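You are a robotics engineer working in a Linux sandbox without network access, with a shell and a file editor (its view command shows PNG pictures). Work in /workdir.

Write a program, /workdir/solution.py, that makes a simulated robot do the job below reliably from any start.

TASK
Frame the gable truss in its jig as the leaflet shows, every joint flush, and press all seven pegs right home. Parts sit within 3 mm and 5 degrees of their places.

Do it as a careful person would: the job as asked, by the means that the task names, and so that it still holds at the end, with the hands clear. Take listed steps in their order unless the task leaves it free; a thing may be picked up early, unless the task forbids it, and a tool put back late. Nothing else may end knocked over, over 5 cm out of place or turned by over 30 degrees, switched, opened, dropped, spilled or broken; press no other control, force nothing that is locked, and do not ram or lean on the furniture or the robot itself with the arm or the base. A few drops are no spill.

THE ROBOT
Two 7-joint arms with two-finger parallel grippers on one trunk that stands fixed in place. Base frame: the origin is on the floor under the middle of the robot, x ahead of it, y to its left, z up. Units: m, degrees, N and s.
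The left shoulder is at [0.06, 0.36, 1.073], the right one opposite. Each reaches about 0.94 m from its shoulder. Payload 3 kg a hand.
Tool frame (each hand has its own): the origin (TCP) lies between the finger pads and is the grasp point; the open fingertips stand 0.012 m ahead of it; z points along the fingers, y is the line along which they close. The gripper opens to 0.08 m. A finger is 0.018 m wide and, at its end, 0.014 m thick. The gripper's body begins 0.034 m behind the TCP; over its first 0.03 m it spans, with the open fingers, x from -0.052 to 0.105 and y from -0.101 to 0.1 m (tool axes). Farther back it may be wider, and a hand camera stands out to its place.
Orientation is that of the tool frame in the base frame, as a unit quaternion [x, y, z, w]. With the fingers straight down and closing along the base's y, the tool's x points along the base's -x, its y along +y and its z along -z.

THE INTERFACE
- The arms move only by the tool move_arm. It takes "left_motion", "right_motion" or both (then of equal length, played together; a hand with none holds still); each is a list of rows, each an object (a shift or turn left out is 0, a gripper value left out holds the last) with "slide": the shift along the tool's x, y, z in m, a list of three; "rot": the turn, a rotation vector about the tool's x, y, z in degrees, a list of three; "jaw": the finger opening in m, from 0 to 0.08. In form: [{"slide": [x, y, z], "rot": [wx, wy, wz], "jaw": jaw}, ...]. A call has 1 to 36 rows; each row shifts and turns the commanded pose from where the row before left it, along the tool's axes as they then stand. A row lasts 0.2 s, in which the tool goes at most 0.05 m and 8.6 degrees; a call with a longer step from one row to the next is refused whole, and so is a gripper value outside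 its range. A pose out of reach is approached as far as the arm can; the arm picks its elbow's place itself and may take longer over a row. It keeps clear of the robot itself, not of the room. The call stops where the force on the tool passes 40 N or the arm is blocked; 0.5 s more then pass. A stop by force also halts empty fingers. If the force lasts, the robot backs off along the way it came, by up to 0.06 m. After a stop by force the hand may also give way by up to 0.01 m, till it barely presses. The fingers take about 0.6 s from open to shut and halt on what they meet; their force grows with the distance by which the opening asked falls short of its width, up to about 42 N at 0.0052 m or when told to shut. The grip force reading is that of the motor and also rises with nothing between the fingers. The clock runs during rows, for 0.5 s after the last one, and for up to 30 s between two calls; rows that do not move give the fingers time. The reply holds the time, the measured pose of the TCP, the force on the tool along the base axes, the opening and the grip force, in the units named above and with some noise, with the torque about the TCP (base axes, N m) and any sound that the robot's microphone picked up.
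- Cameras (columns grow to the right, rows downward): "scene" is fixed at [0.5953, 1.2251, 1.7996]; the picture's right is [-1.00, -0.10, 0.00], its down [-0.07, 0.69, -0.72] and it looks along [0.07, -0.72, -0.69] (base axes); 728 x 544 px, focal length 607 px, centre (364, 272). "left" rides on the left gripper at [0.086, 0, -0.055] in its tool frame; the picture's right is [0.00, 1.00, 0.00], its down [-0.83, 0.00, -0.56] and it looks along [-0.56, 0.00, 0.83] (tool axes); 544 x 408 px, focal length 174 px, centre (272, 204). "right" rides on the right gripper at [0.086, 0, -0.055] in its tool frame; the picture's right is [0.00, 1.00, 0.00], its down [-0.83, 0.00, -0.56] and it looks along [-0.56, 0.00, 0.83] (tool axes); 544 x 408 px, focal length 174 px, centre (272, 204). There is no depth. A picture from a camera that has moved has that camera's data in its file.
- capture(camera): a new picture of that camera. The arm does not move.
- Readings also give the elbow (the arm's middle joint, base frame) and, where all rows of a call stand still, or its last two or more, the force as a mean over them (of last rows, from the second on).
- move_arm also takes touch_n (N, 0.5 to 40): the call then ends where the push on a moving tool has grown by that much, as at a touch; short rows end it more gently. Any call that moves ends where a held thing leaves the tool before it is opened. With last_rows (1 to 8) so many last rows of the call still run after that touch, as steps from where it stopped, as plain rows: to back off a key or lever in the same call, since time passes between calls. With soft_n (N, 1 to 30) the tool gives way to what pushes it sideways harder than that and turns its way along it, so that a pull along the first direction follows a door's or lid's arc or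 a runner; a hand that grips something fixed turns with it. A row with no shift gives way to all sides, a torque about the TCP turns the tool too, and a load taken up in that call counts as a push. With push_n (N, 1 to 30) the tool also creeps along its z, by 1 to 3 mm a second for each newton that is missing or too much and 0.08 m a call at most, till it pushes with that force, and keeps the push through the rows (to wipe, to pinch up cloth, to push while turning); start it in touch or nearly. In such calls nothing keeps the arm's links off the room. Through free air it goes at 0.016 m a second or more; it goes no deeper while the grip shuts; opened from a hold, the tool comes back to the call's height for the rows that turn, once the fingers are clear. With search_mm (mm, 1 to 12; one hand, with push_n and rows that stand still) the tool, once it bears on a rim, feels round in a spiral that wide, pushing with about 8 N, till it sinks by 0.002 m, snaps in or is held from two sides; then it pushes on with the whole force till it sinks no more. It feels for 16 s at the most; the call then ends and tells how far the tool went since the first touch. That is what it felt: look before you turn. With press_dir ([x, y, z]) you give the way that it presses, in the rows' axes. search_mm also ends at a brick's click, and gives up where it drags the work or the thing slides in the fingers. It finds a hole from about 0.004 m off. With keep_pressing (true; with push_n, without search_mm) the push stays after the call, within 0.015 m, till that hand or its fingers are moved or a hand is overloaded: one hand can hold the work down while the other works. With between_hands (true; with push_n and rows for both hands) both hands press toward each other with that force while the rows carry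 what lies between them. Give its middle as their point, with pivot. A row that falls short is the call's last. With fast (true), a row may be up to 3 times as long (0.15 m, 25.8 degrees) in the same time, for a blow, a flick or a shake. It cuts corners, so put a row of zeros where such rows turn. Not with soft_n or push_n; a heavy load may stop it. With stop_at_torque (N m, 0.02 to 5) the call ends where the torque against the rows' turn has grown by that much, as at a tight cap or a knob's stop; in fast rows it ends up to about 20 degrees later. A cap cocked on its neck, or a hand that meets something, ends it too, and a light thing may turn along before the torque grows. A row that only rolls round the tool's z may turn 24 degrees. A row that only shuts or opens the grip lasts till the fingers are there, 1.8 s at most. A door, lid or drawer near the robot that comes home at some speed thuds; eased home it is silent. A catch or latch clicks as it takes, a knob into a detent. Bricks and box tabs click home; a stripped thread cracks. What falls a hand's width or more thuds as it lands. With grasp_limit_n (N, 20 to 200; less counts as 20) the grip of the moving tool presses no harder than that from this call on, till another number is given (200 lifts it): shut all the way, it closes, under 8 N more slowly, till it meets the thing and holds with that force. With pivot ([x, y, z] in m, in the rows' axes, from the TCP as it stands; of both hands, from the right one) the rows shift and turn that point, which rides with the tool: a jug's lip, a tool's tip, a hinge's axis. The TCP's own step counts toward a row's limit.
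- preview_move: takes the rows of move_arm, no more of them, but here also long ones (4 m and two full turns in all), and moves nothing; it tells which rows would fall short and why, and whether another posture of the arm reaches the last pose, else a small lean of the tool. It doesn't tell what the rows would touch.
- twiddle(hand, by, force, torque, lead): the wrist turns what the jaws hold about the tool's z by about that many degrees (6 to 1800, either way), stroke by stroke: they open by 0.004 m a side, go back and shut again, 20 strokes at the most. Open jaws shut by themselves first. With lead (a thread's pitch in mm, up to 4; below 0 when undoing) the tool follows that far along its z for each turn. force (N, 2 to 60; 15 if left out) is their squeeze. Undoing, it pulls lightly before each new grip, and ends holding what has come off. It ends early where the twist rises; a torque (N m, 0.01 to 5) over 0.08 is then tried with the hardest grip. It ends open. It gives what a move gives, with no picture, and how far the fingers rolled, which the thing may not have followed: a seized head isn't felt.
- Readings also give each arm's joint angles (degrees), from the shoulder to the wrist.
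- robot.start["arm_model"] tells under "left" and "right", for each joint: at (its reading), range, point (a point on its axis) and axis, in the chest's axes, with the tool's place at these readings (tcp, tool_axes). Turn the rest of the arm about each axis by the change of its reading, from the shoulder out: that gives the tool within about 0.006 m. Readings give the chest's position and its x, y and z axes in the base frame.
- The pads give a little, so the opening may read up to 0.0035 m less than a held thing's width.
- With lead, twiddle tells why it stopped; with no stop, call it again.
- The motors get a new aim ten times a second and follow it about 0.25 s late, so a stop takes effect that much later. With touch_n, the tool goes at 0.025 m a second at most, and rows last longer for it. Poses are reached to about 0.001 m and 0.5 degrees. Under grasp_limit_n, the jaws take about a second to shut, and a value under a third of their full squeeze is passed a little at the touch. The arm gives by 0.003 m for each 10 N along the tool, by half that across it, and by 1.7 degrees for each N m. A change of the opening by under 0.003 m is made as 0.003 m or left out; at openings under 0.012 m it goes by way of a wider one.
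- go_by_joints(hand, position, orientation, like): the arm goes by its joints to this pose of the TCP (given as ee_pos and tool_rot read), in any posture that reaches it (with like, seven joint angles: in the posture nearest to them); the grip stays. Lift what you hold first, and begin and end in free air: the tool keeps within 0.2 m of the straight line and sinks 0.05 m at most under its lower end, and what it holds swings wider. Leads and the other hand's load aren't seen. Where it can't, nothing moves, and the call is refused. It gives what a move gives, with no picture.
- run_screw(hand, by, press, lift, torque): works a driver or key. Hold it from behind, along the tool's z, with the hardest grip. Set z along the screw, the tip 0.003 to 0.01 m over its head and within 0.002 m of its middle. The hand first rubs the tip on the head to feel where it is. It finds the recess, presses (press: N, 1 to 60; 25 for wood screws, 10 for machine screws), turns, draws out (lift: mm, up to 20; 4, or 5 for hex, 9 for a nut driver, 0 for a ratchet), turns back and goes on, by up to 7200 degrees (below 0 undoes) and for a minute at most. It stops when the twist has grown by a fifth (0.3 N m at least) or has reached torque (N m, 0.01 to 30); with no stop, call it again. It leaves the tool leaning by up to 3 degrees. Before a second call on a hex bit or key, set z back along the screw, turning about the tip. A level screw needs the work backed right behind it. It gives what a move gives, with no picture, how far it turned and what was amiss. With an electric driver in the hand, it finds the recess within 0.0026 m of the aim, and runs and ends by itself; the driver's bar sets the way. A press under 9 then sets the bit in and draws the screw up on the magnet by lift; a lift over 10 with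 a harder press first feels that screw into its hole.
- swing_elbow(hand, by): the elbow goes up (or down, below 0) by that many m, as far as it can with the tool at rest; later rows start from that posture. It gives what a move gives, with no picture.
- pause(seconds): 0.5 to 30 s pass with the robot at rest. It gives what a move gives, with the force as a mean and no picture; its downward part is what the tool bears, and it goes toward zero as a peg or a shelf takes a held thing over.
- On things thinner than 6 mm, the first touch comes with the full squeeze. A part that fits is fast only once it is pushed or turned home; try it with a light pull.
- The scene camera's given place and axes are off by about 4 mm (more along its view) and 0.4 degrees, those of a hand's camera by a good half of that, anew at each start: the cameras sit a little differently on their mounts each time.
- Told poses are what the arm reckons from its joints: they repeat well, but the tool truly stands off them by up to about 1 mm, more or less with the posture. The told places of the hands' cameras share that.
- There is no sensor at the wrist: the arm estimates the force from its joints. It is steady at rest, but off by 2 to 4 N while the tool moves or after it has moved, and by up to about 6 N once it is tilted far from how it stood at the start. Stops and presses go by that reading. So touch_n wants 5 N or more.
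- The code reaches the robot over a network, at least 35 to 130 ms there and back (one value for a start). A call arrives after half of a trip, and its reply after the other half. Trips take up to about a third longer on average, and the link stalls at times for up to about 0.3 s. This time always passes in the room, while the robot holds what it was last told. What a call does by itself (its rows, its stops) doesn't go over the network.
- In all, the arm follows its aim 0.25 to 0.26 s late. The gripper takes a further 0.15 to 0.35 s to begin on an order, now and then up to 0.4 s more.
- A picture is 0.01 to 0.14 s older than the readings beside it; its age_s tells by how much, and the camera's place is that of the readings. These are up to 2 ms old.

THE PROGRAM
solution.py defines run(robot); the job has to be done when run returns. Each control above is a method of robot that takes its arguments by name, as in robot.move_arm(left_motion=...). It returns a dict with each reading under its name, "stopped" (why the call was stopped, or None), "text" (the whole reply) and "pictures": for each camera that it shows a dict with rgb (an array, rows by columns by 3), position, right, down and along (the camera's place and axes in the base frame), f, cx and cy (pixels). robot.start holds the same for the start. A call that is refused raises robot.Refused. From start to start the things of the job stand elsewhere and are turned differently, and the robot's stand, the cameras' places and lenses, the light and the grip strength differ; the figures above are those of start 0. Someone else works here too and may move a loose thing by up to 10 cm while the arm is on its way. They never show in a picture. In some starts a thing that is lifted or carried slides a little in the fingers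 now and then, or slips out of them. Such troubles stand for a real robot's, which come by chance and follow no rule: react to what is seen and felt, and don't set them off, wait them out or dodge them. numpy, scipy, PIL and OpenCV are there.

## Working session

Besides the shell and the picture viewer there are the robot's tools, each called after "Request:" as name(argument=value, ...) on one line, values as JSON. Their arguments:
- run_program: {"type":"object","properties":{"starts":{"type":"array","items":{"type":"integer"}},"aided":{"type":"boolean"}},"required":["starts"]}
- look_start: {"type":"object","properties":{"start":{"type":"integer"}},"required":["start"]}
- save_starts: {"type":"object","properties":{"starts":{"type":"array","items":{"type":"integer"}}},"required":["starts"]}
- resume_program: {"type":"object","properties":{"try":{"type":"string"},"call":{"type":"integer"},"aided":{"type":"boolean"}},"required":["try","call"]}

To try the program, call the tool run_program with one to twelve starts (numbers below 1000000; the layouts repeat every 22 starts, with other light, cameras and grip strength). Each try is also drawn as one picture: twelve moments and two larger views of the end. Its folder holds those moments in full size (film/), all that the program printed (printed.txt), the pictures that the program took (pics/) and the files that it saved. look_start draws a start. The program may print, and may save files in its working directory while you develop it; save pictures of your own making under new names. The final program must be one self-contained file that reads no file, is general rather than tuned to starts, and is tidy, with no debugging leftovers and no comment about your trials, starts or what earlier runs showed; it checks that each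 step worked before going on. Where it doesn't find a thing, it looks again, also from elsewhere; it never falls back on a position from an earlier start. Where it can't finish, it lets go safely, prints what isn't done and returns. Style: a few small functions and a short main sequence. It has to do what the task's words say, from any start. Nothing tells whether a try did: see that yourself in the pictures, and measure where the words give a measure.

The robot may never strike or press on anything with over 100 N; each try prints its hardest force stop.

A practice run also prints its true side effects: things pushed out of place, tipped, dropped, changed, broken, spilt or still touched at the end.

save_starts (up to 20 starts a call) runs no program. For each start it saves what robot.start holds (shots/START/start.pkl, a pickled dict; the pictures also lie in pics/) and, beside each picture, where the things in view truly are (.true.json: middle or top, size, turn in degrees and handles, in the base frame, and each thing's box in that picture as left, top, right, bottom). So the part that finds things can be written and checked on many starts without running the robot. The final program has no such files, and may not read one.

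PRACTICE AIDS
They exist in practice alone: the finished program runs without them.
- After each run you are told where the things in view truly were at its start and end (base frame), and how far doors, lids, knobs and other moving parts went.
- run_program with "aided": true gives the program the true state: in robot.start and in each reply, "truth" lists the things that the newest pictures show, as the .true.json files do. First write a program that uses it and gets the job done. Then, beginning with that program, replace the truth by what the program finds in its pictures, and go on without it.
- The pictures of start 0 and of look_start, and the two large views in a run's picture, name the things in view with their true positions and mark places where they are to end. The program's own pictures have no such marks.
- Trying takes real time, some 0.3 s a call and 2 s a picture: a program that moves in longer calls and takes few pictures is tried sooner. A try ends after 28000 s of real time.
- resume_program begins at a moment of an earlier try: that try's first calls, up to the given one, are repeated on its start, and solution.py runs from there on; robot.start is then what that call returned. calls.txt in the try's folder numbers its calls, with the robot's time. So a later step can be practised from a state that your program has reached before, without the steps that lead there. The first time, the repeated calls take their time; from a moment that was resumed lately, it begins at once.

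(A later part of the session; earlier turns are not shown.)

```bash
cd /workdir/dev; ls; wc -l src/*; cat build.sh; cat src/a_geom.py
```

```text
base.py
build.sh
col.npy
dbg.py
ed.py
ex1.py
ex2.py
fitjig.py
fitjig19.py
jigfit.npy
jigfit19.npy
jigs.json
lg.sh
mkres.py
mo.py
p1.py
p2.py
res.py
rp.py
sh.py
sheet.py
sheet0.png
sheet1.png
sheet2.png
sheet3.png
sol.py
src
src_v1
t1.py
t10.py
t11.py
t12.py
t13.py
t14.py
t15.py
t2.py
t3.py
t4.py
t5.py
t6.py
t7.py
t8.py
t9.py
tools.py
v.png
v2.png
  233 src/a_geom.py
  242 src/b_vision.py
  192 src/c_arm.py
  114 src/d_frame.py
  200 src/e_pegs.py
   68 src/z_main.py
 1049 total
#!/bin/bash
# build.sh [dev file ...]: joins src/*.py into sol.py; solution.py = sol.py + dev files
cd /workdir/dev; python3 - "$@" <<'P'
import glob,sys
s='\n\n'.join(open(f).read() for f in sorted(glob.glob('src/*.py')))
open('sol.py','w').write(s)
open('../solution.py','w').write(s+''.join('\n\n'+open(f).read() for f in sys.argv[1:]))
P
"""Frame the gable truss in its jig and peg it.

All poses are 4 x 4 matrices in the jig's frame: the origin lies on the board under the tie beam's
middle, x points to the apex, y to the left. Each timber is drawn where it belongs in the truss, so
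its pose is the identity once it is in its place. Drawings are in mm, everything else in m.
"""
import itertools

import cv2
import numpy as np
from numpy.linalg import inv, norm
from scipy.optimize import least_squares
from scipy.spatial.transform import Rotation

X, Y, Z = np.eye(3)
HOME = np.eye(4)
BOARD_HEIGHT = 0.752        # rough height of the jig's board over the floor
BENCH = -0.012              # the bench top, from the board's top
BENCH_FRONT = -0.21         # the bench's front edge lies at least this far before the tie beam
THICK = 0.038               # every timber's thickness
PEG_LENGTH, PEG_RADIUS = 0.055, 0.006
EDGE, HOLE, LINE, RIM = range(4)    # marks: a timber's outline, a hole, a drawn line, a peg's outline


class Trouble(Exception):
    """A step did not work."""


# ---------------------------------------------------------------- geometry

def frame(xyz=(0, 0, 0), turn=(0, 0, 0)):
    pose = np.eye(4)
    pose[:3, :3] = Rotation.from_rotvec(turn, degrees=True).as_matrix()
    pose[:3, 3] = xyz
    return pose


def turn_of(pose):
    return Rotation.from_matrix(pose[:3, :3]).as_rotvec(degrees=True)


def apply(pose, points):
    return np.asarray(points) @ pose[:3, :3].T + pose[:3, 3]


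def raised(pose, by):
    return frame(by * Z) @ pose


def unit(v):
    return v / (norm(v, axis=-1, keepdims=True) + 1e-12)


def bearing(v):
    return np.degrees(np.arctan2(v[1], v[0]))


def lattice(*axes):
    return np.array(list(itertools.product(*axes)), float)


def stroke(a, b, kind, out=Z, rounding=0.0, step=2.5):
    """Marks along a straight line, a row each: place, tangent, outward side, rounding, kind."""
    a, b = np.array(a, float), np.array(b, float)
    count = max(1, round(norm(b - a) / step))
    return [[*(a + (i + 0.5) / count * (b - a) - rounding * out), *unit(b - a), *out, rounding, kind]
            for i in range(count)]


def circle(centre, radius, kind, facing=0, rounding=0.0):
    """Marks round a hole, or round a peg's end that faces up (1) or down (-1)."""
    spokes = [np.array([np.cos(a), np.sin(a), 0]) for a in np.radians(range(0, 360, 15))]
    return [[*(centre + radius * s), *np.cross(Z, s), *(s + facing * Z if facing else -s), rounding, kind]
            for s in spokes]


def edges(polygon, low, high, rounding=0.0):
    """Marks along the edges of an upright prism."""
    if cv2.contourArea(np.float32(polygon), True) < 0:
        polygon = polygon[::-1]
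    marks, corners, up = [], np.c_[polygon, np.full(len(polygon), low)], (high - low) * Z
    for before, a, b in zip(np.roll(corners, 1, 0), corners, np.roll(corners, -1, 0)):
        out = np.cross(unit(b - a), Z)
        marks += stroke(a, b, EDGE, out - Z) + stroke(a + up, b + up, EDGE, out + Z, rounding)
        marks += stroke(a, a + up, EDGE, out + np.cross(unit(a - before), Z))
    return marks


def rectangle(x0, x1, y0, y1):
    return np.array([(x0, y0), (x1, y0), (x1, y1), (x0, y1)], float)


def mirrored(points):
    return [(p[0], -p[1], *p[2:]) for p in points[::-1]]


class Shape:
    """Flat layers of polygons, with the marks by which a camera can place them."""
    centre = HOME

    def __init__(self, layers, depth, marks):
        corners = np.vstack([polygon for layer in layers for polygon in layer])
        self.depth = depth
        self.low, self.high = np.r_[corners.min(0) - 2, 0], np.r_[corners.max(0) + 2, depth * len(layers)]
        self.cells = np.zeros((len(layers) + 2, *np.int32((self.high - self.low)[:2] * 2 + 1)), np.uint8)
        for cells, layer in zip(self.cells[1:], layers):
            for polygon in layer:
                cv2.fillPoly(cells, [np.int32((polygon - self.low[:2])[:, ::-1] * 32)], 1, shift=4)
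        self.table = np.array(marks)
        grid = (lattice(*map(np.arange, self.low, self.high, (6, 6, 9.5))) + 4.5 * Z) / 1000
        self.core = grid[self.holds(grid)]

    def holds(self, points):
        """Which of these points (own frame) lie in the wood."""
        index = (points * 1000 - self.low)[..., [2, 0, 1]] * [1 / self.depth, 2, 2] + [1, 0.5, 0.5]
        index = np.int32(np.clip(index, 0, np.array(self.cells.shape) - 1))
        return self.cells[index[..., 0], index[..., 1], index[..., 2]] > 0

    def crosses(self, eye, points, beyond=np.inf):
        """Which rays from the eye (own frame) meet the wood, up to `beyond` times the way to the points."""
        rays = points - eye
        ends = np.sort((np.array([self.low, self.high])[:, None] / 1000 - eye) / (rays + 1e-12), axis=0)
        enter, leave = np.maximum(ends[0].max(1), 0), np.minimum(ends[1].min(1), beyond)
        met = leave > enter
        steps = np.linspace(enter[met] + 1e-4, leave[met] - 1e-4, 40)
        met[met] = self.holds(eye + steps[..., None] * rays[met]).any(0)
        return met

    def marks(self, eye):
        """The marks that show from the eye (own frame): places, tangents, outward sides, kinds."""
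        points, tangents, kinds = self.table[:, :3] / 1000, self.table[:, 3:6], self.table[:, 10]
        out = unit(np.cross(points - eye, tangents))
        out *= np.where((out * self.table[:, 6:9]).sum(1, keepdims=True) < 0, -1, 1)
        points = points + self.table[:, 9:10] / 1000 * out
        shown = ~self.crosses(eye, points + 0.0013 * out, np.where(np.isin(kinds, (EDGE, RIM)), np.inf, 0.98))
        sunk = (kinds == HOLE) & (points[:, 2] < 0.03)
        shown[sunk] = ~self.crosses(eye * [1, 1, 0.88], points[sunk], 0.98)
        return points[shown], tangents[shown], out[shown], kinds[shown]


class Timber(Shape):
    """A half-lapped member. `hold` is where it balances in a grip, `shifts` are other grips along it."""

    def __init__(self, name, lower, upper, holes, hold, axis, width, shifts, letter=None):
        layers = [[np.array(p, float) for p in layer] for layer in (lower, upper)]
        marks = sum([edges(p, 0, 19) for p in layers[0]] + [edges(p, 19, 38, 1.6) for p in layers[1]], [])
        for x, y, z in holes:
            marks += circle(np.array([x, y, min(z, 37)]), 6.5, HOLE)
        self.axis = np.r_[axis, 0.0]
        if letter is not None:
            stem, across = np.r_[hold[:2], 38] + letter * self.axis, 5.5 * np.cross(Z, self.axis)
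            marks += stroke(stem - across, stem + across, LINE, step=0.6)
        super().__init__(layers, 19, marks)
        self.name, self.width, self.shifts = name, width / 1000, np.array(shifts) / 1000
        self.centre = frame(np.array(hold) / 1000, bearing(axis) * Z)
        self.outline = [apply(inv(self.centre), np.c_[p, 0 * p[:, 0]] / 1000)[:, :2] for p in sum(layers, [])]
        self.peg_holes = [np.array(hole) / 1000 for hole in holes if hole[2] == 38]


class Peg(Shape):
    """A peg standing on its origin."""
    name, width, centre = "peg", 2 * PEG_RADIUS, frame((0, 0, PEG_LENGTH - 0.005))

    def __init__(self):
        marks = stroke((6, 0, 2), (6, 0, 53), RIM, X, 6) + stroke((-6, 0, 2), (-6, 0, 53), RIM, -X, 6)
        marks += circle(53 * Z, 4, RIM, 1, 2) + circle(2 * Z, 4, RIM, -1, 2)
        super().__init__([[np.array(circle(0 * Z, 6, RIM))[:, :2]]], 55, marks)


class Rack(Shape):
    """The block in which the loose pegs stand."""
    name, outline = "peg block", [rectangle(-42.5, 42.5, -90, 90) / 1000]
    slots = lattice((-0.021, 0.021), (-0.0645, -0.0215, 0.0215, 0.0645), [0.008])

    def __init__(self):
        super().__init__([[1000 * self.outline[0]]], 28, edges(1000 * self.outline[0], 0, 28))


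class Jig(Shape):
    """The board's drawn outline and the six blocks that hold the tie beam."""
    centre, outline = frame((0.08, 0, 0)), [rectangle(-174, 174, -370, 370) / 1000]

    def __init__(self):
        lines = [[(19, 0), (19, 335), (-19, 335), (-19, 0)], [(-69, 0), (-47, 28.5), (221, 28.5), (243, 0)],
                 [(218.75, 0), (-28.75, 330), (-69, 330), (-69, 320.3), (171.25, 0)],
                 [(68, 9), (28, 9), (116.7, 127.3), (136.7, 100.6), (68, 9)]]
        blocks = [rectangle(20, 41, 104, 156), rectangle(-44, -20, 100, 162), rectangle(-19, 19, 338, 362)]
        marks = [m for line in lines + [mirrored(line) for line in lines] for a, b in zip(line, line[1:])
                 for m in stroke((*a, 0), (*b, 0), LINE, step=3)]
        super().__init__([blocks + [block * [1, -1] for block in blocks]], 11, marks)


def both_sides(name, lower, upper, holes, hold, axis, width, shifts, letters):
    left = Timber("left " + name, lower, upper, holes, hold, axis, width, shifts, letters[0])
    right = Timber("right " + name, [mirrored(p) for p in lower], [mirrored(p) for p in upper],
                   mirrored(holes), *mirrored([axis, hold]), width, shifts, letters[1])
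    return [left, right]


def draw_timbers():
    """The six timbers in the leaflet's order."""
    inner, end = [(-19, 29.5), (19, 29.5), (19, 201.3), (-19, 252)], [(-19, 318.7), (19, 268), (19, 335), (-19, 335)]
    tie = Timber("tie beam", [[(-19, -335), (19, -335), (19, 335), (-19, 335)]],
                 [inner, end, mirrored(inner), mirrored(end)], [(0, 0, 19), (0, 260, 19), (0, -260, 19)],
                 hold=(0, 0, 17), axis=(0, 1), width=38, shifts=(-160, -100, -40, 40, 100, 160))
    side = [(148.6, 28.5), (83.9, 28.5), (68.5, 8), (26, 8), (41.4, 28.5), (-47, 28.5)]
    post = Timber("king post", [[(-69, 0), (-47, -28.5), (-20, -28.5), (-20, 28.5), (-47, 28.5)],
                                [(20, -28.5), (221, -28.5), (243, 0), (221, 28.5), (20, 28.5)]],
                  [[(170, 0)] + side + [(-69, 0)] + mirrored(side),
                   [(220, 0), (198.6, -28.5), (221, -28.5), (243, 0), (221, 28.5), (198.6, 28.5)]],
                  [(0, 0, 38), (184.1, 14.5, 19), (184.1, -14.5, 19)],
                  hold=(96, 0, 28), axis=(1, 0), width=57, shifts=(-130, -96, -66, 15, 30, 114))
    struts = both_sides("strut", [[(43.4, 29.5), (83.4, 29.5), (136.7, 100.6), (116.7, 127.3)]],
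                        [[(28, 9), (68, 9), (115.6, 72.5), (95.6, 99.2)]], [(118.1, 102.5, 19)],
                        hold=(90, 65, 28), axis=(0.6, 0.8), width=32, shifts=(-15,), letters=(-17.9, -25.1))
    rafters = both_sides("rafter", [[(149.1, 29.5), (196.6, 29.5), (20, 265), (20, 201.7), (95.6, 100.8),
                                     (116.7, 129), (138, 100.6), (116.9, 72.5)],
                                    [(-20, 255), (-20, 318.3), (-28.75, 330), (-69, 330), (-69, 320.3)]],
                         [[(170.9, 0.5), (218.4, 0.5), (-28.75, 330), (-69, 330), (-69, 320.3)]],
                         [(184.1, 14.5, 38), (118.1, 102.5, 38), (0, 260, 38)],
                         hold=(72, 164, 28), axis=(0.6, -0.8), width=38, shifts=range(-180, 181, 15),
                         letters=(-25.2, -17.8))
    return [tie, post] + struts + rafters


JIG, RACK, TIMBERS = Jig(), Rack(), draw_timbers()
HOLES = sorted((hole * [1, 1, 0] for timber in TIMBERS for hole in timber.peg_holes), key=lambda hole: -hole[1])
PEGS = [Peg() for _ in HOLES]
PEG_HOLE = Shape([[np.zeros((3, 2))]], 1, circle(37.2 * Z, 6.9, HOLE))


def floor_under(points):
    return np.where((abs(points[..., :2] - JIG.centre[:2, 3]) < JIG.outline[0][2]).all(-1), 0, BENCH)
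```

```bash
cd /workdir/dev; cat src/b_vision.py
```

```text
# ---------------------------------------------------------------- seeing

CAMERA = frame((0.0856, 0, -0.0545), -34.2 * Y) @ frame(turn=90 * Z)    # a hand camera in its tool's frame


class View:
    """A picture and its camera's pose; `jaw` tells where the fingers hide a hand camera's view."""

    def __init__(self, picture, base=HOME, mount=HOME, jaw=None):
        self.rgb = np.float32(picture["rgb"])
        self.focal, self.middle = picture["f"], np.array([picture["cx"], picture["cy"]]) - 0.5
        axes = np.transpose([picture["right"], picture["down"], picture["along"]])
        self.told = frame(picture["position"], turn_of(axes))
        self.pose = base @ self.told @ mount
        self.free = np.zeros(self.rgb.shape[:2], np.uint8)
        self.free[4:-4, 4:-4] = 1
        if jaw is not None:
            self.hide_gripper(jaw / 2)

    def hide_gripper(self, half):
        tip = lattice((-0.011, 0.011), (half - 0.002, half + 0.017), (-0.013, 0.014))
        stem = np.r_[lattice((-0.012, 0.012), (half, half + 0.019), [-0.008]),
                     lattice((-0.014, 0.014), (half + 0.003, half + 0.031), (-0.024, -0.04))]
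        for corners, side in itertools.product((tip, stem), (1, -1)):
            pixels = self.project(apply(self.pose @ inv(CAMERA), corners * [1, side, 1]))
            cv2.fillConvexPoly(self.free, cv2.convexHull(np.int32(pixels.round())), 0)
        self.free[int(self.middle[1] + 0.77 * self.focal):] = 0

    def project(self, points):
        seen = apply(inv(self.pose), points)
        return self.middle + self.focal * seen[..., :2] / np.maximum(seen[..., 2:], 1e-4)


def sample(image, pixels):
    where = np.clip(pixels, -9, 9999).astype(np.float32).reshape(len(pixels), -1, 2)
    return cv2.remap(image, where, None, cv2.INTER_LINEAR).reshape(pixels.shape[:-1] + image.shape[2:])


def tones(rgb):
    """Warmth, greenness and lightness, as logarithms so that exposure changes the first two little."""
    r, g, b = np.moveaxis(np.log(rgb + 8), -1, 0)
    return r - b, g - r, (r + g) / 2


def materials(rgb):
    """Which pixels look like timber, like the bench, and like pale wood."""
    warm, green, light = tones(rgb)
    timber, bench = warm > np.interp(light, (4.7, 5.5), (0.68, 0.38)), green > 0.09
    return timber, bench, (warm > 0.07) & (light > 4.7) & ~timber & ~bench


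def timber_tint(rgb):
    timber, bench, pale = materials(rgb)
    return 1.0 * timber - bench - pale


def pale_tint(rgb):
    timber, bench, pale = materials(rgb)
    return 1.0 * pale - bench - timber


def peg_tint(rgb):
    """Oak is yellower than the board and less red than the timber; bright colours pale."""
    warm, green, light = tones(rgb)
    glare = np.maximum(light - 4.8, 0)
    return np.tanh(np.minimum(20 * (warm + green + 0.23 * glare - 0.35), 8 * (warm + 3.6 * green - 0.7 * glare + 0.5)))


def visible_marks(view, shape, pose, others):
    """The shape's marks that lie in the picture and clear of the other things."""
    eye = view.pose[:3, 3]
    points, tangents, out, kinds = shape.marks(apply(inv(pose), eye))
    keep = sample(view.free, view.project(apply(pose, points))) > 0
    for (other, where), aside in itertools.product(others, (-0.002, 0.003)):
        beside = apply(inv(where) @ pose, (points + aside * out)[keep])
        keep[keep] = ~other.crosses(apply(inv(where), eye), beside, np.where(kinds[keep] == EDGE, np.inf, 1))
    return points[keep], tangents[keep], out[keep], kinds[keep]


def read_profiles(colours, kinds):
    """Where each mark shows in its colour profile (pixels from the middle), and whether it does."""
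    warm, _, light = tones(colours)
    cooler = (warm[:, 2:-8] - warm[:, 8:-2]) / 0.16
    contrast = norm(np.log(colours[:, 3:-7] + 8) - np.log(colours[:, 7:-3] + 8), axis=2) / 0.18
    strength = np.choose(np.int32(kinds)[:, None], [
        cooler,
        np.maximum(cooler, (light[:, 3:-7] - light[:, 7:-3]) / 0.15),
        (np.minimum(light[:, :-10], light[:, 10:]) - light[:, 5:-5]) / 0.07,
        contrast ** 0.2 * (warm[:, :-10] > 0.35)])
    middle = (strength.shape[1] - 1) / 2
    best = (strength * (1 - 0.4 * np.linspace(-1, 1, strength.shape[1]) ** 2)).argmax(1)
    rows = np.arange(len(best))
    near = colours[rows[:, None], best[:, None] + np.arange(11)]
    slope = np.maximum((np.diff(near[:, 1:10], axis=1) * (near[:, 9:10] - near[:, 1:2])).sum(2), 0) ** 2 + 1e-9
    grey = near[..., :2].sum(2)
    dip = np.linspace(grey[:, 0], grey[:, -1], 11).T - grey
    dip = np.maximum(dip - 0.3 * dip.max(1, keepdims=True), 0) + 1e-9
    fine = np.where(kinds == LINE, dip @ np.arange(-5, 6) / dip.sum(1), slope @ np.arange(-3.5, 4) / slope.sum(1))
    return (best + fine - middle) / 2, strength[rows, best] > 1


def match(view, shape, pose, reach, others):
    """Seek each visible mark within `reach` pixels: places, pixels found, normals, found or not, kinds."""
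    points, tangents, out, kinds = visible_marks(view, shape, pose, others)
    if not len(points):
        return points, np.zeros((0, 2)), np.zeros((0, 2)), np.zeros(0, bool), kinds
    pixels, ahead, outside = (view.project(apply(pose, points + 1e-4 * d)) for d in (0, tangents, out))
    along = unit(ahead - pixels)
    normals = along[:, ::-1] * [1, -1]
    normals *= np.where((normals * (outside - pixels)).sum(1, keepdims=True) < 0, -1, 1)
    across = np.arange(-reach - 2.5, reach + 2.6, 0.5)[:, None] * normals[:, None]
    colours = np.mean([sample(view.rgb, (pixels + k * along)[:, None] + across) for k in (-1, 0, 1)], axis=0)
    offsets, found = read_profiles(colours, kinds)
    return points, pixels + offsets[:, None] * normals, normals, found, kinds


def fit(shape, guess, views, slack, reach, others=()):
    """Pull a shape onto its marks in the views. Returns its pose and the share of marks that agree.

    `slack` is how far the guess may be off: along, across and up in mm, then roll, pitch and yaw in degrees.
    """
    def posed(change):
        return guess @ shape.centre @ frame(change[:3] / 1000, change[3:]) @ inv(shape.centre)

    def misses(change):
        return np.concatenate([((view.project(apply(posed(change), points)) - pixels) * normals).sum(1)
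                               for view, (points, pixels, normals, _, _) in zip(views, matches)])

    change, stiffness = np.zeros(6), np.array(slack, float) ** -2
    for span in [s for s in (24, 16, 11, 7, 5, 3, 2, 2) if s <= reach]:
        matches = [match(view, shape, posed(change), span, others) for view in views]
        found, kinds = (np.concatenate([m[i] for m in matches]) for i in (3, 4))
        miss, step = misses(change), np.zeros(6)
        slopes = np.stack([(misses(change + e / 100) - miss) * 100 for e in np.eye(6)], axis=1)
        for scale in np.geomspace(span, max(span / 8, 0.4), 6):
            weighed = slopes.T * found / (1 + ((miss + slopes @ step) / scale) ** 2)
            step = -np.linalg.solve(weighed @ slopes + np.diag(stiffness), weighed @ miss + stiffness * change)
        change += step
    scales = np.concatenate([view.focal / norm(apply(guess, m[0]) - view.pose[:3, 3], axis=1)
                             for view, m in zip(views, matches)])
    agree = found & (abs(misses(change)) < np.maximum(1.3, 0.0007 * scales))
    shares = [agree[group].mean() for group in (kinds == EDGE, kinds != EDGE) if group.sum() >= 12]
    return posed(change), min(shares, default=0.0)


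class Plan:
    """A map from above of where the views show a tint at all of the given heights."""

    def __init__(self, views, tint, heights, low, high, cell):
        self.low, self.cell = np.array(low), cell
        x, y = np.meshgrid(*(np.arange(a, b, cell) for a, b in zip(low, high)), indexing="ij")
        total, weights = np.zeros(x.shape), np.full(x.shape, 1.0)
        for view in views:
            tinted = np.float32(tint(cv2.GaussianBlur(view.rgb, (0, 0), 0.7)) * view.free)
            levels = [np.dstack([x, y, np.full(x.shape, z)]) for z in heights]
            vote = np.min([sample(tinted, view.project(level)) for level in levels], axis=0)
            weight = (view.focal / norm(levels[0] - view.pose[:3, 3], axis=2) / 100) ** 2
            total += weight * vote
            weights += weight * abs(vote)
        self.votes = np.float32(total / weights)

    def blank(self, things):
        for thing, pose in things:
            cells = (apply(pose, thing.table[:, :3] / 1000)[:, :2] - self.low) / self.cell
            cv2.fillConvexPoly(self.votes, cv2.convexHull(np.int32(cells[:, ::-1].round())), 0)

    def stencil(self, outline, yaw):
        half = int(max(norm(p, axis=1).max() for p in outline) / self.cell) + 6
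        inside = np.zeros((2 * half + 1,) * 2, np.uint8)
        for polygon in outline:
            cells = polygon @ frame(turn=yaw * Z)[:2, :2].T / self.cell + half
            cv2.fillPoly(inside, [np.int32(cells[:, ::-1] * 16)], 1, shift=4)
        ring = cv2.dilate(inside, cv2.getStructuringElement(cv2.MORPH_ELLIPSE, (9, 9))) - inside
        return np.float32(inside / inside.sum() - ring / ring.sum()) / 2

    def candidates(self, outline, yaws, count):
        """The places where an outline fits best, as (x, y, yaw)."""
        peaks = []
        for yaw in yaws:
            score = cv2.filter2D(self.votes, -1, self.stencil(outline, yaw), borderType=cv2.BORDER_CONSTANT)
            tops = np.argwhere((score == cv2.dilate(score, np.ones((7, 7)))) & (score > 0.2))
            peaks += [(score[i, j], *(self.low + self.cell * np.array([i, j])), yaw) for i, j in tops]
        chosen = []
        for _, x, y, yaw in sorted(peaks, reverse=True):
            if len(chosen) < count and all(np.hypot(x - a, y - b) > 0.025 or 20 < (yaw - c) % 360 < 340
                                           for a, b, c in chosen):
                chosen.append((x, y, yaw))
        return chosen


def find_jig(views):
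    """The jig's pose in the views' frame, or None."""
    plan = Plan(views, pale_tint, [BOARD_HEIGHT], (0.2, -0.9), (1.3, 1.2), 0.005)
    fits = [fit(JIG, frame((x, y, BOARD_HEIGHT), yaw * Z) @ inv(JIG.centre), [view], (15, 15, 5, 0.3, 0.3, 3), 7)
            for x, y, yaw in plan.candidates(JIG.outline, range(-30, 31, 2), 3) for view in views]
    pose, share = max(fits, key=lambda f: f[1], default=(None, 0))
    return pose if share > 0.55 else None


def overlap(thing, pose, others):
    """The share of a thing that would lie inside the others or the bench."""
    core = apply(pose, thing.core)
    return np.mean(np.any([core[:, 2] < floor_under(core)]
                          + [other.holds(apply(inv(where), core)) for other, where in others], axis=0))


def best_fit(thing, guesses, views, slack, reach, others):
    """The guess that fits best where the thing can lie, as (pose, share)."""
    fits = [fit(thing, guess, views, slack, reach, others) for guess in guesses]
    return max((f for f in fits if overlap(thing, f[0], others) < 0.2), key=lambda f: f[1], default=(None, 0))


def flat_guesses(thing, views, others, area, floor, count):
    """Poses in which a timber or the peg block may lie at about this height."""
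    plan = Plan(views, pale_tint if thing is RACK else timber_tint, [floor + 0.008, floor + 0.027], *area, 0.004)
    plan.blank([(other, pose) for other, pose in others if floor < 0.02])
    return [frame((x, y, floor + thing.centre[2, 3]), yaw * Z) @ inv(thing.centre)
            for x, y, yaw in plan.candidates(thing.outline, range(0, 360, 4), count)]


def peg_guesses(views, others, area, count):
    """Poses in which a loose peg may lie, lean or stand: where its colour stands out in all views."""
    def tint_at(points):
        return np.mean([sample(tinted, view.project(points)) for view, tinted in zip(views, tints)], axis=0)

    tints = [np.float32(np.where(view.free, peg_tint(cv2.GaussianBlur(view.rgb, (0, 0), 0.7)), -0.5)) for view in views]
    cells = lattice(*map(np.arange, (*area[0], BENCH + 0.006), (*area[1], 0.07), (0.004, 0.004, 0.006)))
    cells = cells[np.argsort(-tint_at(cells.reshape(-1, len(set(cells[:, 2])), 3)).ravel())[:6000]]
    cells = cells[(cells[:, 2] > floor_under(cells))
                  & ~np.any([other.holds(apply(inv(pose), cells)) for other, pose in others], axis=0)][:1500]
    rod, rated = lattice([0], [0], np.linspace(-0.022, 0.022, 5)), []
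    for yaw, pitch in itertools.product(range(0, 180, 12), (-65, -40, -15, 0, 15, 40, 65, 90)):
        turn = frame(turn=yaw * Z) @ frame(turn=(90 - pitch) * Y)
        inside, left, right, ends = (tint_at(cells[:, None] + apply(turn, points)).mean(1)
                                     for points in (rod, rod + 0.01 * Y, rod - 0.01 * Y, 1.55 * rod[::4]))
        score = inside - 0.7 * np.maximum(left, right) - 0.3 * ends
        rated += [(score[i], frame(cells[i]) @ turn) for i in np.argsort(-score)[:40]]
    chosen = []
    for _, pose in sorted(rated, key=lambda r: -r[0]):
        if len(chosen) < count and all(norm((pose - other)[:3, 3]) > 0.012 for other in chosen):
            chosen.append(pose)
    return [pose @ frame(-PEG_LENGTH / 2 * Z) for pose in chosen]
```

```bash
cd /workdir/dev; cat src/c_arm.py src/d_frame.py
```

```text
# ---------------------------------------------------------------- the arms

OPEN = 0.08
BOARD_COLOUR = np.array([1.068, 1, 0.874])
SAFE_HEIGHT = 0.095         # an empty hand passes over everything at this height of its TCP


def pointing_down(xyz, yaw, lean=0.0):
    """A tool pose whose camera looks toward `yaw`; a lean above 0 lowers the camera."""
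    return frame(xyz, yaw * Z) @ frame(turn=(180 - lean) * Y)


def hand_points(jaw):
    """Points on the fingers, the palm and the camera, with a little margin, in the tool's frame."""
    finger = [(0, 0.013), (0.008, 0.013), (0.015, 0.013), (0, 0), (0.016, 0), (0, -0.012), (0.019, -0.012),
              (0.01, -0.023), (0.028, -0.023)]
    return np.vstack([[(x, side * (jaw / 2 + y), z) for x in (-0.01, 0, 0.01) for side in (1, -1) for y, z in finger],
                      lattice(np.linspace(-0.025, 0.025, 6), np.linspace(-0.102, 0.102, 23), [-0.031]),
                      lattice([-0.052], np.linspace(-0.04, 0.04, 9), [-0.056]),
                      lattice((0.075, 0.085, 0.095, 0.105), np.linspace(-0.024, 0.024, 7), [-0.035])])


class Arm:
    def __init__(self, robot, side):
        self.robot, self.side, self.reading = robot, side, robot.start
        model = robot.start["arm_model"][side]
        self.shoulder = np.add(robot.start["chest position"], model["point"][0])
        upward = -np.sign(np.dot(model["axis"][6], np.array(model["tool_axes"])[2]))
        self.roll_range = np.sort(upward * np.array(model["range"][6]))
        self.base = self.mount = HOME       # the robot's base in the jig's frame; the camera's mounting error
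        self.shift = self.twist = HOME      # from the told tool pose to the one that the last picture showed
        self.aim = self.told()              # the commanded pose, from which the next rows go on
        self.jaw, self.snaps = OPEN, 0
        self.balance = np.ones(3)           # takes the colour cast out of the camera's pictures

    def told(self):
        return frame(self.reading[self.side + "_ee_pos"],
                     Rotation.from_quat(self.reading[self.side + "_tool_rot"]).as_rotvec(degrees=True))

    @property
    def tool(self):
        return self.shift @ self.base @ self.told() @ self.twist

    @property
    def width(self):
        return self.reading[self.side + "_width"]

    @property
    def force(self):
        return np.array(self.reading[self.side + "_wrist_force"])

    def heading(self, point):
        return bearing(np.asarray(point)[:2] - apply(self.base, self.shoulder)[:2])

    def posture(self, tool):
        """For a tool pose: the wrist's distance from the shoulder, the last joint's roll, the sine of the wrist's bend."""
        axis = tool[:3, 2]
        flange = tool[:3, 3] - 0.207 * axis - apply(self.base, self.shoulder)
        outward = unit(flange - axis * (flange @ axis))
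        roll = np.degrees(np.arctan2(-outward @ tool[:3, 1], -outward @ tool[:3, 0]))
        wrist, middle = flange - 0.088 * outward, self.roll_range.mean()
        stretch = norm(wrist)
        slope = np.arccos(min(1, (stretch ** 2 + 0.048) / (0.786 * stretch))) - np.arcsin(wrist[2] / stretch) + 0.21
        forearm = np.cos(slope) * unit(wrist * [1, 1, 0]) - np.sin(slope) * Z
        return stretch, middle + (roll - middle + 180) % 360 - 180, forearm @ outward

    def strain(self, tool):
        """0 for an easy pose, more near the arm's limits, infinite beyond them."""
        stretch, roll, bend = self.posture(tool)
        spare = min(roll - self.roll_range[0], self.roll_range[1] - roll)
        if not 0.34 < stretch < 0.714 or spare < 12:
            return np.inf
        return (max(0, (stretch - 0.69) / 0.012) ** 2 + max(0, (30 - spare) / 12) ** 2 + abs(roll) / 300
                + 20 * norm(tool[:2, 2]) * max(0, 0.5 - bend))

    def send(self, rows, **options):
        """Play rows. Returns why they were stopped, or None."""
        for first in range(0, len(rows), 36):
            self.reading = self.robot.move_arm(**{self.side + "_motion": rows[first:first + 36]}, **options)
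            self.snaps += "snap" in self.reading["text"]
            if self.reading["stopped"]:
                break
        stopped, told = self.reading["stopped"], self.told()
        if stopped and "on the row's line" not in stopped:
            self.aim = told
        elif norm((self.aim - told)[:3, 3]) > 0.0008 and self.force[2] < 5:
            self.aim = frame(told[:3, 3], turn_of(self.aim))
        return stopped

    def move(self, tool, jaw=None, step=0.045, **options):
        """Go straight to a tool pose, turning the way that the last joint allows."""
        start, self.aim = self.aim, inv(self.shift @ self.base) @ tool @ inv(self.twist)
        yaws = [self.posture(pose)[1] + self.heading(pose[:3, 3]) for pose in (self.base @ start, tool)]
        spin, way = (yaws[1] - yaws[0]) * Z, self.aim[:3, 3] - start[:3, 3]
        tilt = turn_of(inv(frame(turn=spin) @ start) @ self.aim)
        count = int(1.5 * max(norm(way) / step, (norm(spin) + norm(tilt)) / 8)) + 1
        poses = [frame(start[:3, 3] + t * way, t * spin) @ frame(turn=turn_of(start)) @ frame(turn=t * tilt)
                 for t in (u * u * (3 - 2 * u) for u in np.linspace(0, 1, count + 1))]
        steps = [inv(a) @ b for a, b in zip(poses, poses[1:])]
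        rows = [{"slide": s[:3, 3].tolist(), "rot": turn_of(s).tolist()} for s in steps] + [{}]
        if jaw is not None and jaw != self.jaw:
            rows[0]["jaw"] = self.jaw = float(jaw)
            rows += [{}] * (6 - len(rows))
        return self.send(rows, **options)

    def set_jaw(self, *openings):
        self.jaw = float(openings[-1])
        if self.send([{"jaw": float(opening)} for opening in openings] + [{}]):
            self.send([{"jaw": self.jaw}, {}])

    def close_on(self, width):
        """Ease the fingers shut. Returns whether they hold a thing of this width."""
        self.set_jaw(width + 0.003, width, 0)
        return self.holds(width)

    def holds(self, width):
        return abs(self.width - width) < 0.004

    def travel(self, tool, jaw=None, height=SAFE_HEIGHT, step=0.045):
        """Rise, cross on the robot's side of the leaflet, and come down. Returns why it was stopped, or None."""
        here = self.tool
        start, end = (raised(pose, max(0, height - pose[2, 3])) for pose in (here, tool))
        route = [start, end]
        if abs(start[1, 3] - end[1, 3]) > 0.1:
            route[1:1] = [frame(min(0, 0.1 - p[0, 3]) * X) @ p for p in route if abs(p[1, 3]) > 0.25]
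        for pose in route:
            if min(norm((pose - other)[:3, 3]) for other in (self.tool, tool)) > 0.004:
                if self.move(pose, jaw if pose is end else None, step):
                    return self.reading["stopped"]
        return self.move(tool, jaw, step)

    def press(self, limit):
        """Bear down step by step, easing off sideways loads, up to a force or until something snaps home."""
        rest = self.force
        for _ in range(18):
            load = self.force - rest
            if load[2] > (12 if self.snaps else limit):
                break
            nudge = frame(np.r_[0.00012 * load[:2], -0.003 if load[2] < 25 else -0.002])
            self.move(nudge @ self.shift @ self.base @ self.aim @ self.twist, step=0.003)

    def park(self):
        spot = self.shoulder + (0.42, 0.5 * self.shoulder[1], -0.08)
        tool = self.base @ pointing_down(spot, bearing(spot - self.shoulder))
        if norm((tool - self.tool)[:3, 3]) > 0.02:
            self.travel(tool, OPEN)

    def capture(self):
        picture = self.robot.capture(camera=self.side)["pictures"][self.side]
        view = View(picture, self.base, self.mount, self.width)
        view.rgb *= self.balance
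        return view

    def trust(self, view):
        """Take the tool's pose from a view that has been set right on the jig's lines."""
        seen, told = view.pose @ inv(CAMERA @ self.mount), self.base @ self.told()
        self.shift, self.twist = frame(seen[:3, 3] - told[:3, 3]), frame(turn=turn_of(inv(told) @ seen))

    def viewpoint(self, point, height, roll=0.0, lean=0.0):
        """A pose at this height from which the camera sees the point: over it, or as near as the arm gets."""
        yaw = self.heading(point)
        outward = frame(turn=yaw * Z)[:3, 0]
        poses = [pointing_down(np.r_[point[:2], height] + d * outward, yaw + roll, lean)
                 for d in sorted(np.arange(-0.9, 0.4, 0.02), key=abs)]
        return min(poses, key=self.strain)

    def calibrate(self):
        """Find the camera's mounting error, its colour cast and the jig's exact place from views of the board."""
        def errors(v):
            base, mount = frame(v[:3] / 1000, v[3:6]) @ self.base, frame(v[6:9] / 1000, v[9:])
            gaps = [inv(true) @ base @ told @ mount for told, true in pairs]
            return np.r_[np.ravel([(g[:3, 3] * 3000, turn_of(g) * 12) for g in gaps]),
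                         v * [0.02, 0.02, 0.1, 3, 3, 0.3, 0.4, 0.4, 0.4, 3, 3, 3]]

        pairs, views = [], []
        spot = (0.04, np.clip(apply(self.base, self.shoulder)[1], -0.2, 0.2) * 0.8)
        for height, roll, lean in ((0.2, 0, -10), (0.14, 0, 22), (0.11, 80, 0), (0.08, 0, -28), (0.11, -80, 0)):
            self.travel(self.viewpoint(spot, height, roll, lean), OPEN)
            views.append(self.capture())
            jig, share = fit(JIG, HOME, views[-1:], (15, 15, 8, 1, 1, 2), 11)
            if share > 0.5:
                pairs.append((views[-1].told, inv(jig) @ views[-1].pose))
                self.base = frame(-jig[:3, 3]) @ self.base
        if len(pairs) < 2:
            raise Trouble("the %s camera does not find the jig's lines" % self.side)
        best = least_squares(errors, np.zeros(12), loss="soft_l1").x
        self.base, self.mount = frame(best[:3] / 1000, best[3:6]) @ self.base, frame(best[6:9] / 1000, best[9:])
        for view in views:
            view.pose = self.base @ view.told @ self.mount
        board = sample(views[0].rgb, views[0].project(lattice(*[np.linspace(0.05, 0.15, 20)] * 2, [0]) + (0, spot[1] - 0.1, 0)))
        self.balance = np.median(BOARD_COLOUR * board[:, 1:2] / (board + 1e-3), axis=0)
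        self.trust(views[-1])
# ---------------------------------------------------------------- the bench

WORK_AREA = np.array([(-0.28, -0.85), (0.4, 0.85)])


class Bench:
    """The two arms, and where the things are known to lie."""

    def __init__(self, robot):
        self.robot = robot
        self.arms = [Arm(robot, "left"), Arm(robot, "right")]
        self.poses = {}
        self.racked = list(PEGS)

    def others(self, but=None):
        return [(thing, pose) for thing, pose in self.poses.items() if thing is not but]

    def clashes(self, points, but=None):
        """Whether any of the points lies in the bench, the jig or a thing."""
        return ((points[:, 2] < floor_under(points)).any()
                or any(shape.holds(apply(inv(pose), points)).any() for shape, pose in self.others(but) + [(JIG, HOME)]))

    def use(self, arm):
        for other in self.arms:
            if other is not arm:
                other.park()
        return arm

    def look(self, arm):
        """A hand camera's view, set right on whatever it shows of the jig's lines."""
        view = arm.capture()
        jig, share = fit(JIG, HOME, [view], (1, 1, 1, 0.15, 0.15, 0.15), 3, self.others())
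        if share > 0.5:
            view.pose = inv(jig) @ view.pose
        arm.trust(view)
        return view

    def refit(self, thing, view, slack, reach):
        """Update a thing's pose from a view. Returns whether it was there."""
        pose, share = fit(thing, self.poses[thing], [view], slack, reach, self.others(thing))
        if share > 0.55:
            self.poses[thing] = pose
        return share > 0.55

    def survey(self, spots, height):
        """Views of some spots by the hand nearest to them."""
        arm = self.use(min(self.arms, key=lambda a: abs(apply(a.base, a.shoulder)[1] - np.mean(spots, axis=0)[1])))
        views = []
        for spot in spots:
            arm.travel(arm.viewpoint(spot, height), OPEN)
            views.append(self.look(arm))
        return views

    def find(self, thing, views, area, fallen):
        """Search an area for a thing that lies flat on the bench or has fallen. Returns whether it was found."""
        others = self.others()
        if thing in PEGS:
            pose, share = best_fit(thing, peg_guesses(views, others, area, 10), views, (5, 5, 8, 12, 12, 0.01), 5, others)
        else:
            guesses = [guess for floor in ((BENCH, 0.012, 0.036) if fallen else [BENCH])
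                       for guess in flat_guesses(thing, views, others, area, floor, 8)]
            slack = (15, 10, 10, 6, 8, 5) if fallen else (15, 10, 1, 0.3, 0.3, 5)
            pose, share = best_fit(thing, guesses, views, slack, 11 if fallen else 7, others)
        if share > 0.68:
            self.poses[thing] = pose
            if thing is RACK:
                self.restock(views)
        return thing in self.poses

    def restock(self, views):
        """See which slots of the peg block hold a peg; the nearest ones are to be used first."""
        fits = [fit(PEGS[0], self.poses[RACK] @ frame(slot), views, (1, 1, 0.5, 1, 1, 0.01), 3, self.others())
                for slot in RACK.slots]
        found = [pose for pose, share in sorted(fits, key=lambda f: -f[1]) if share > 0.5][:len(self.racked)]
        shoulder = apply(self.arms[1].base, self.arms[1].shoulder)
        del self.racked[len(found):]
        self.poses.update(zip(self.racked, sorted(found, key=lambda pose: norm(pose[:3, 3] - shoulder))))

    def seek(self, thing):
        """Look for a thing round where it was last known to be, then along the whole bench."""
        if thing in self.racked:
            self.poses = {other: pose for other, pose in self.others() if other not in self.racked}
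            self.seek(RACK)
            if thing in self.racked:
                return
        spots = [(0.02, y) for y in (-0.55, -0.25, 0.05, 0.35, 0.65)] + [(-0.12, y) for y in (0.5, 0.2, -0.1, -0.4, -0.7)]
        if thing in self.poses:
            spots.insert(0, (self.poses.pop(thing) @ thing.centre)[:2, 3])
        for spot in spots:
            views = self.survey(spot + rectangle(-0.05, 0.11, -0.07, 0.07), 0.13 if thing in PEGS else 0.18)
            if self.find(thing, views, np.clip(spot + np.array([[-0.22], [0.24]]), *WORK_AREA), thing is not RACK):
                return
        raise Trouble("the %s is not in sight" % thing.name)


def measure_bench(bench):
    """Find the jig, calibrate both hand cameras on it, and find the timbers and the pegs."""
    pictures = bench.robot.start["pictures"]
    jig = find_jig([View(p, jaw=None if name == "scene" else OPEN) for name, p in pictures.items()])
    if jig is None:
        for arm in bench.arms:
            arm.park()
        scene = View(bench.robot.capture(camera="scene")["pictures"]["scene"])
        jig = find_jig([scene] + [arm.capture() for arm in bench.arms])
    if jig is None:
        raise Trouble("the jig is not in sight")
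    views = []
    for arm in bench.arms:
        arm.base = inv(frame(jig[:3, 3], bearing(jig[:3, 0]) * Z))
    for arm, side in zip(bench.arms[::-1], (-1, 1)):
        bench.use(arm).calibrate()
        views += bench.survey([(-0.1, 0.2 * side), (-0.06, 0.47 * side), (0.08, 0.55 * side)], 0.2)
    for thing in sorted(TIMBERS, key=lambda t: -len(t.core)) + [RACK]:
        bench.find(thing, views, WORK_AREA, fallen=False)
```

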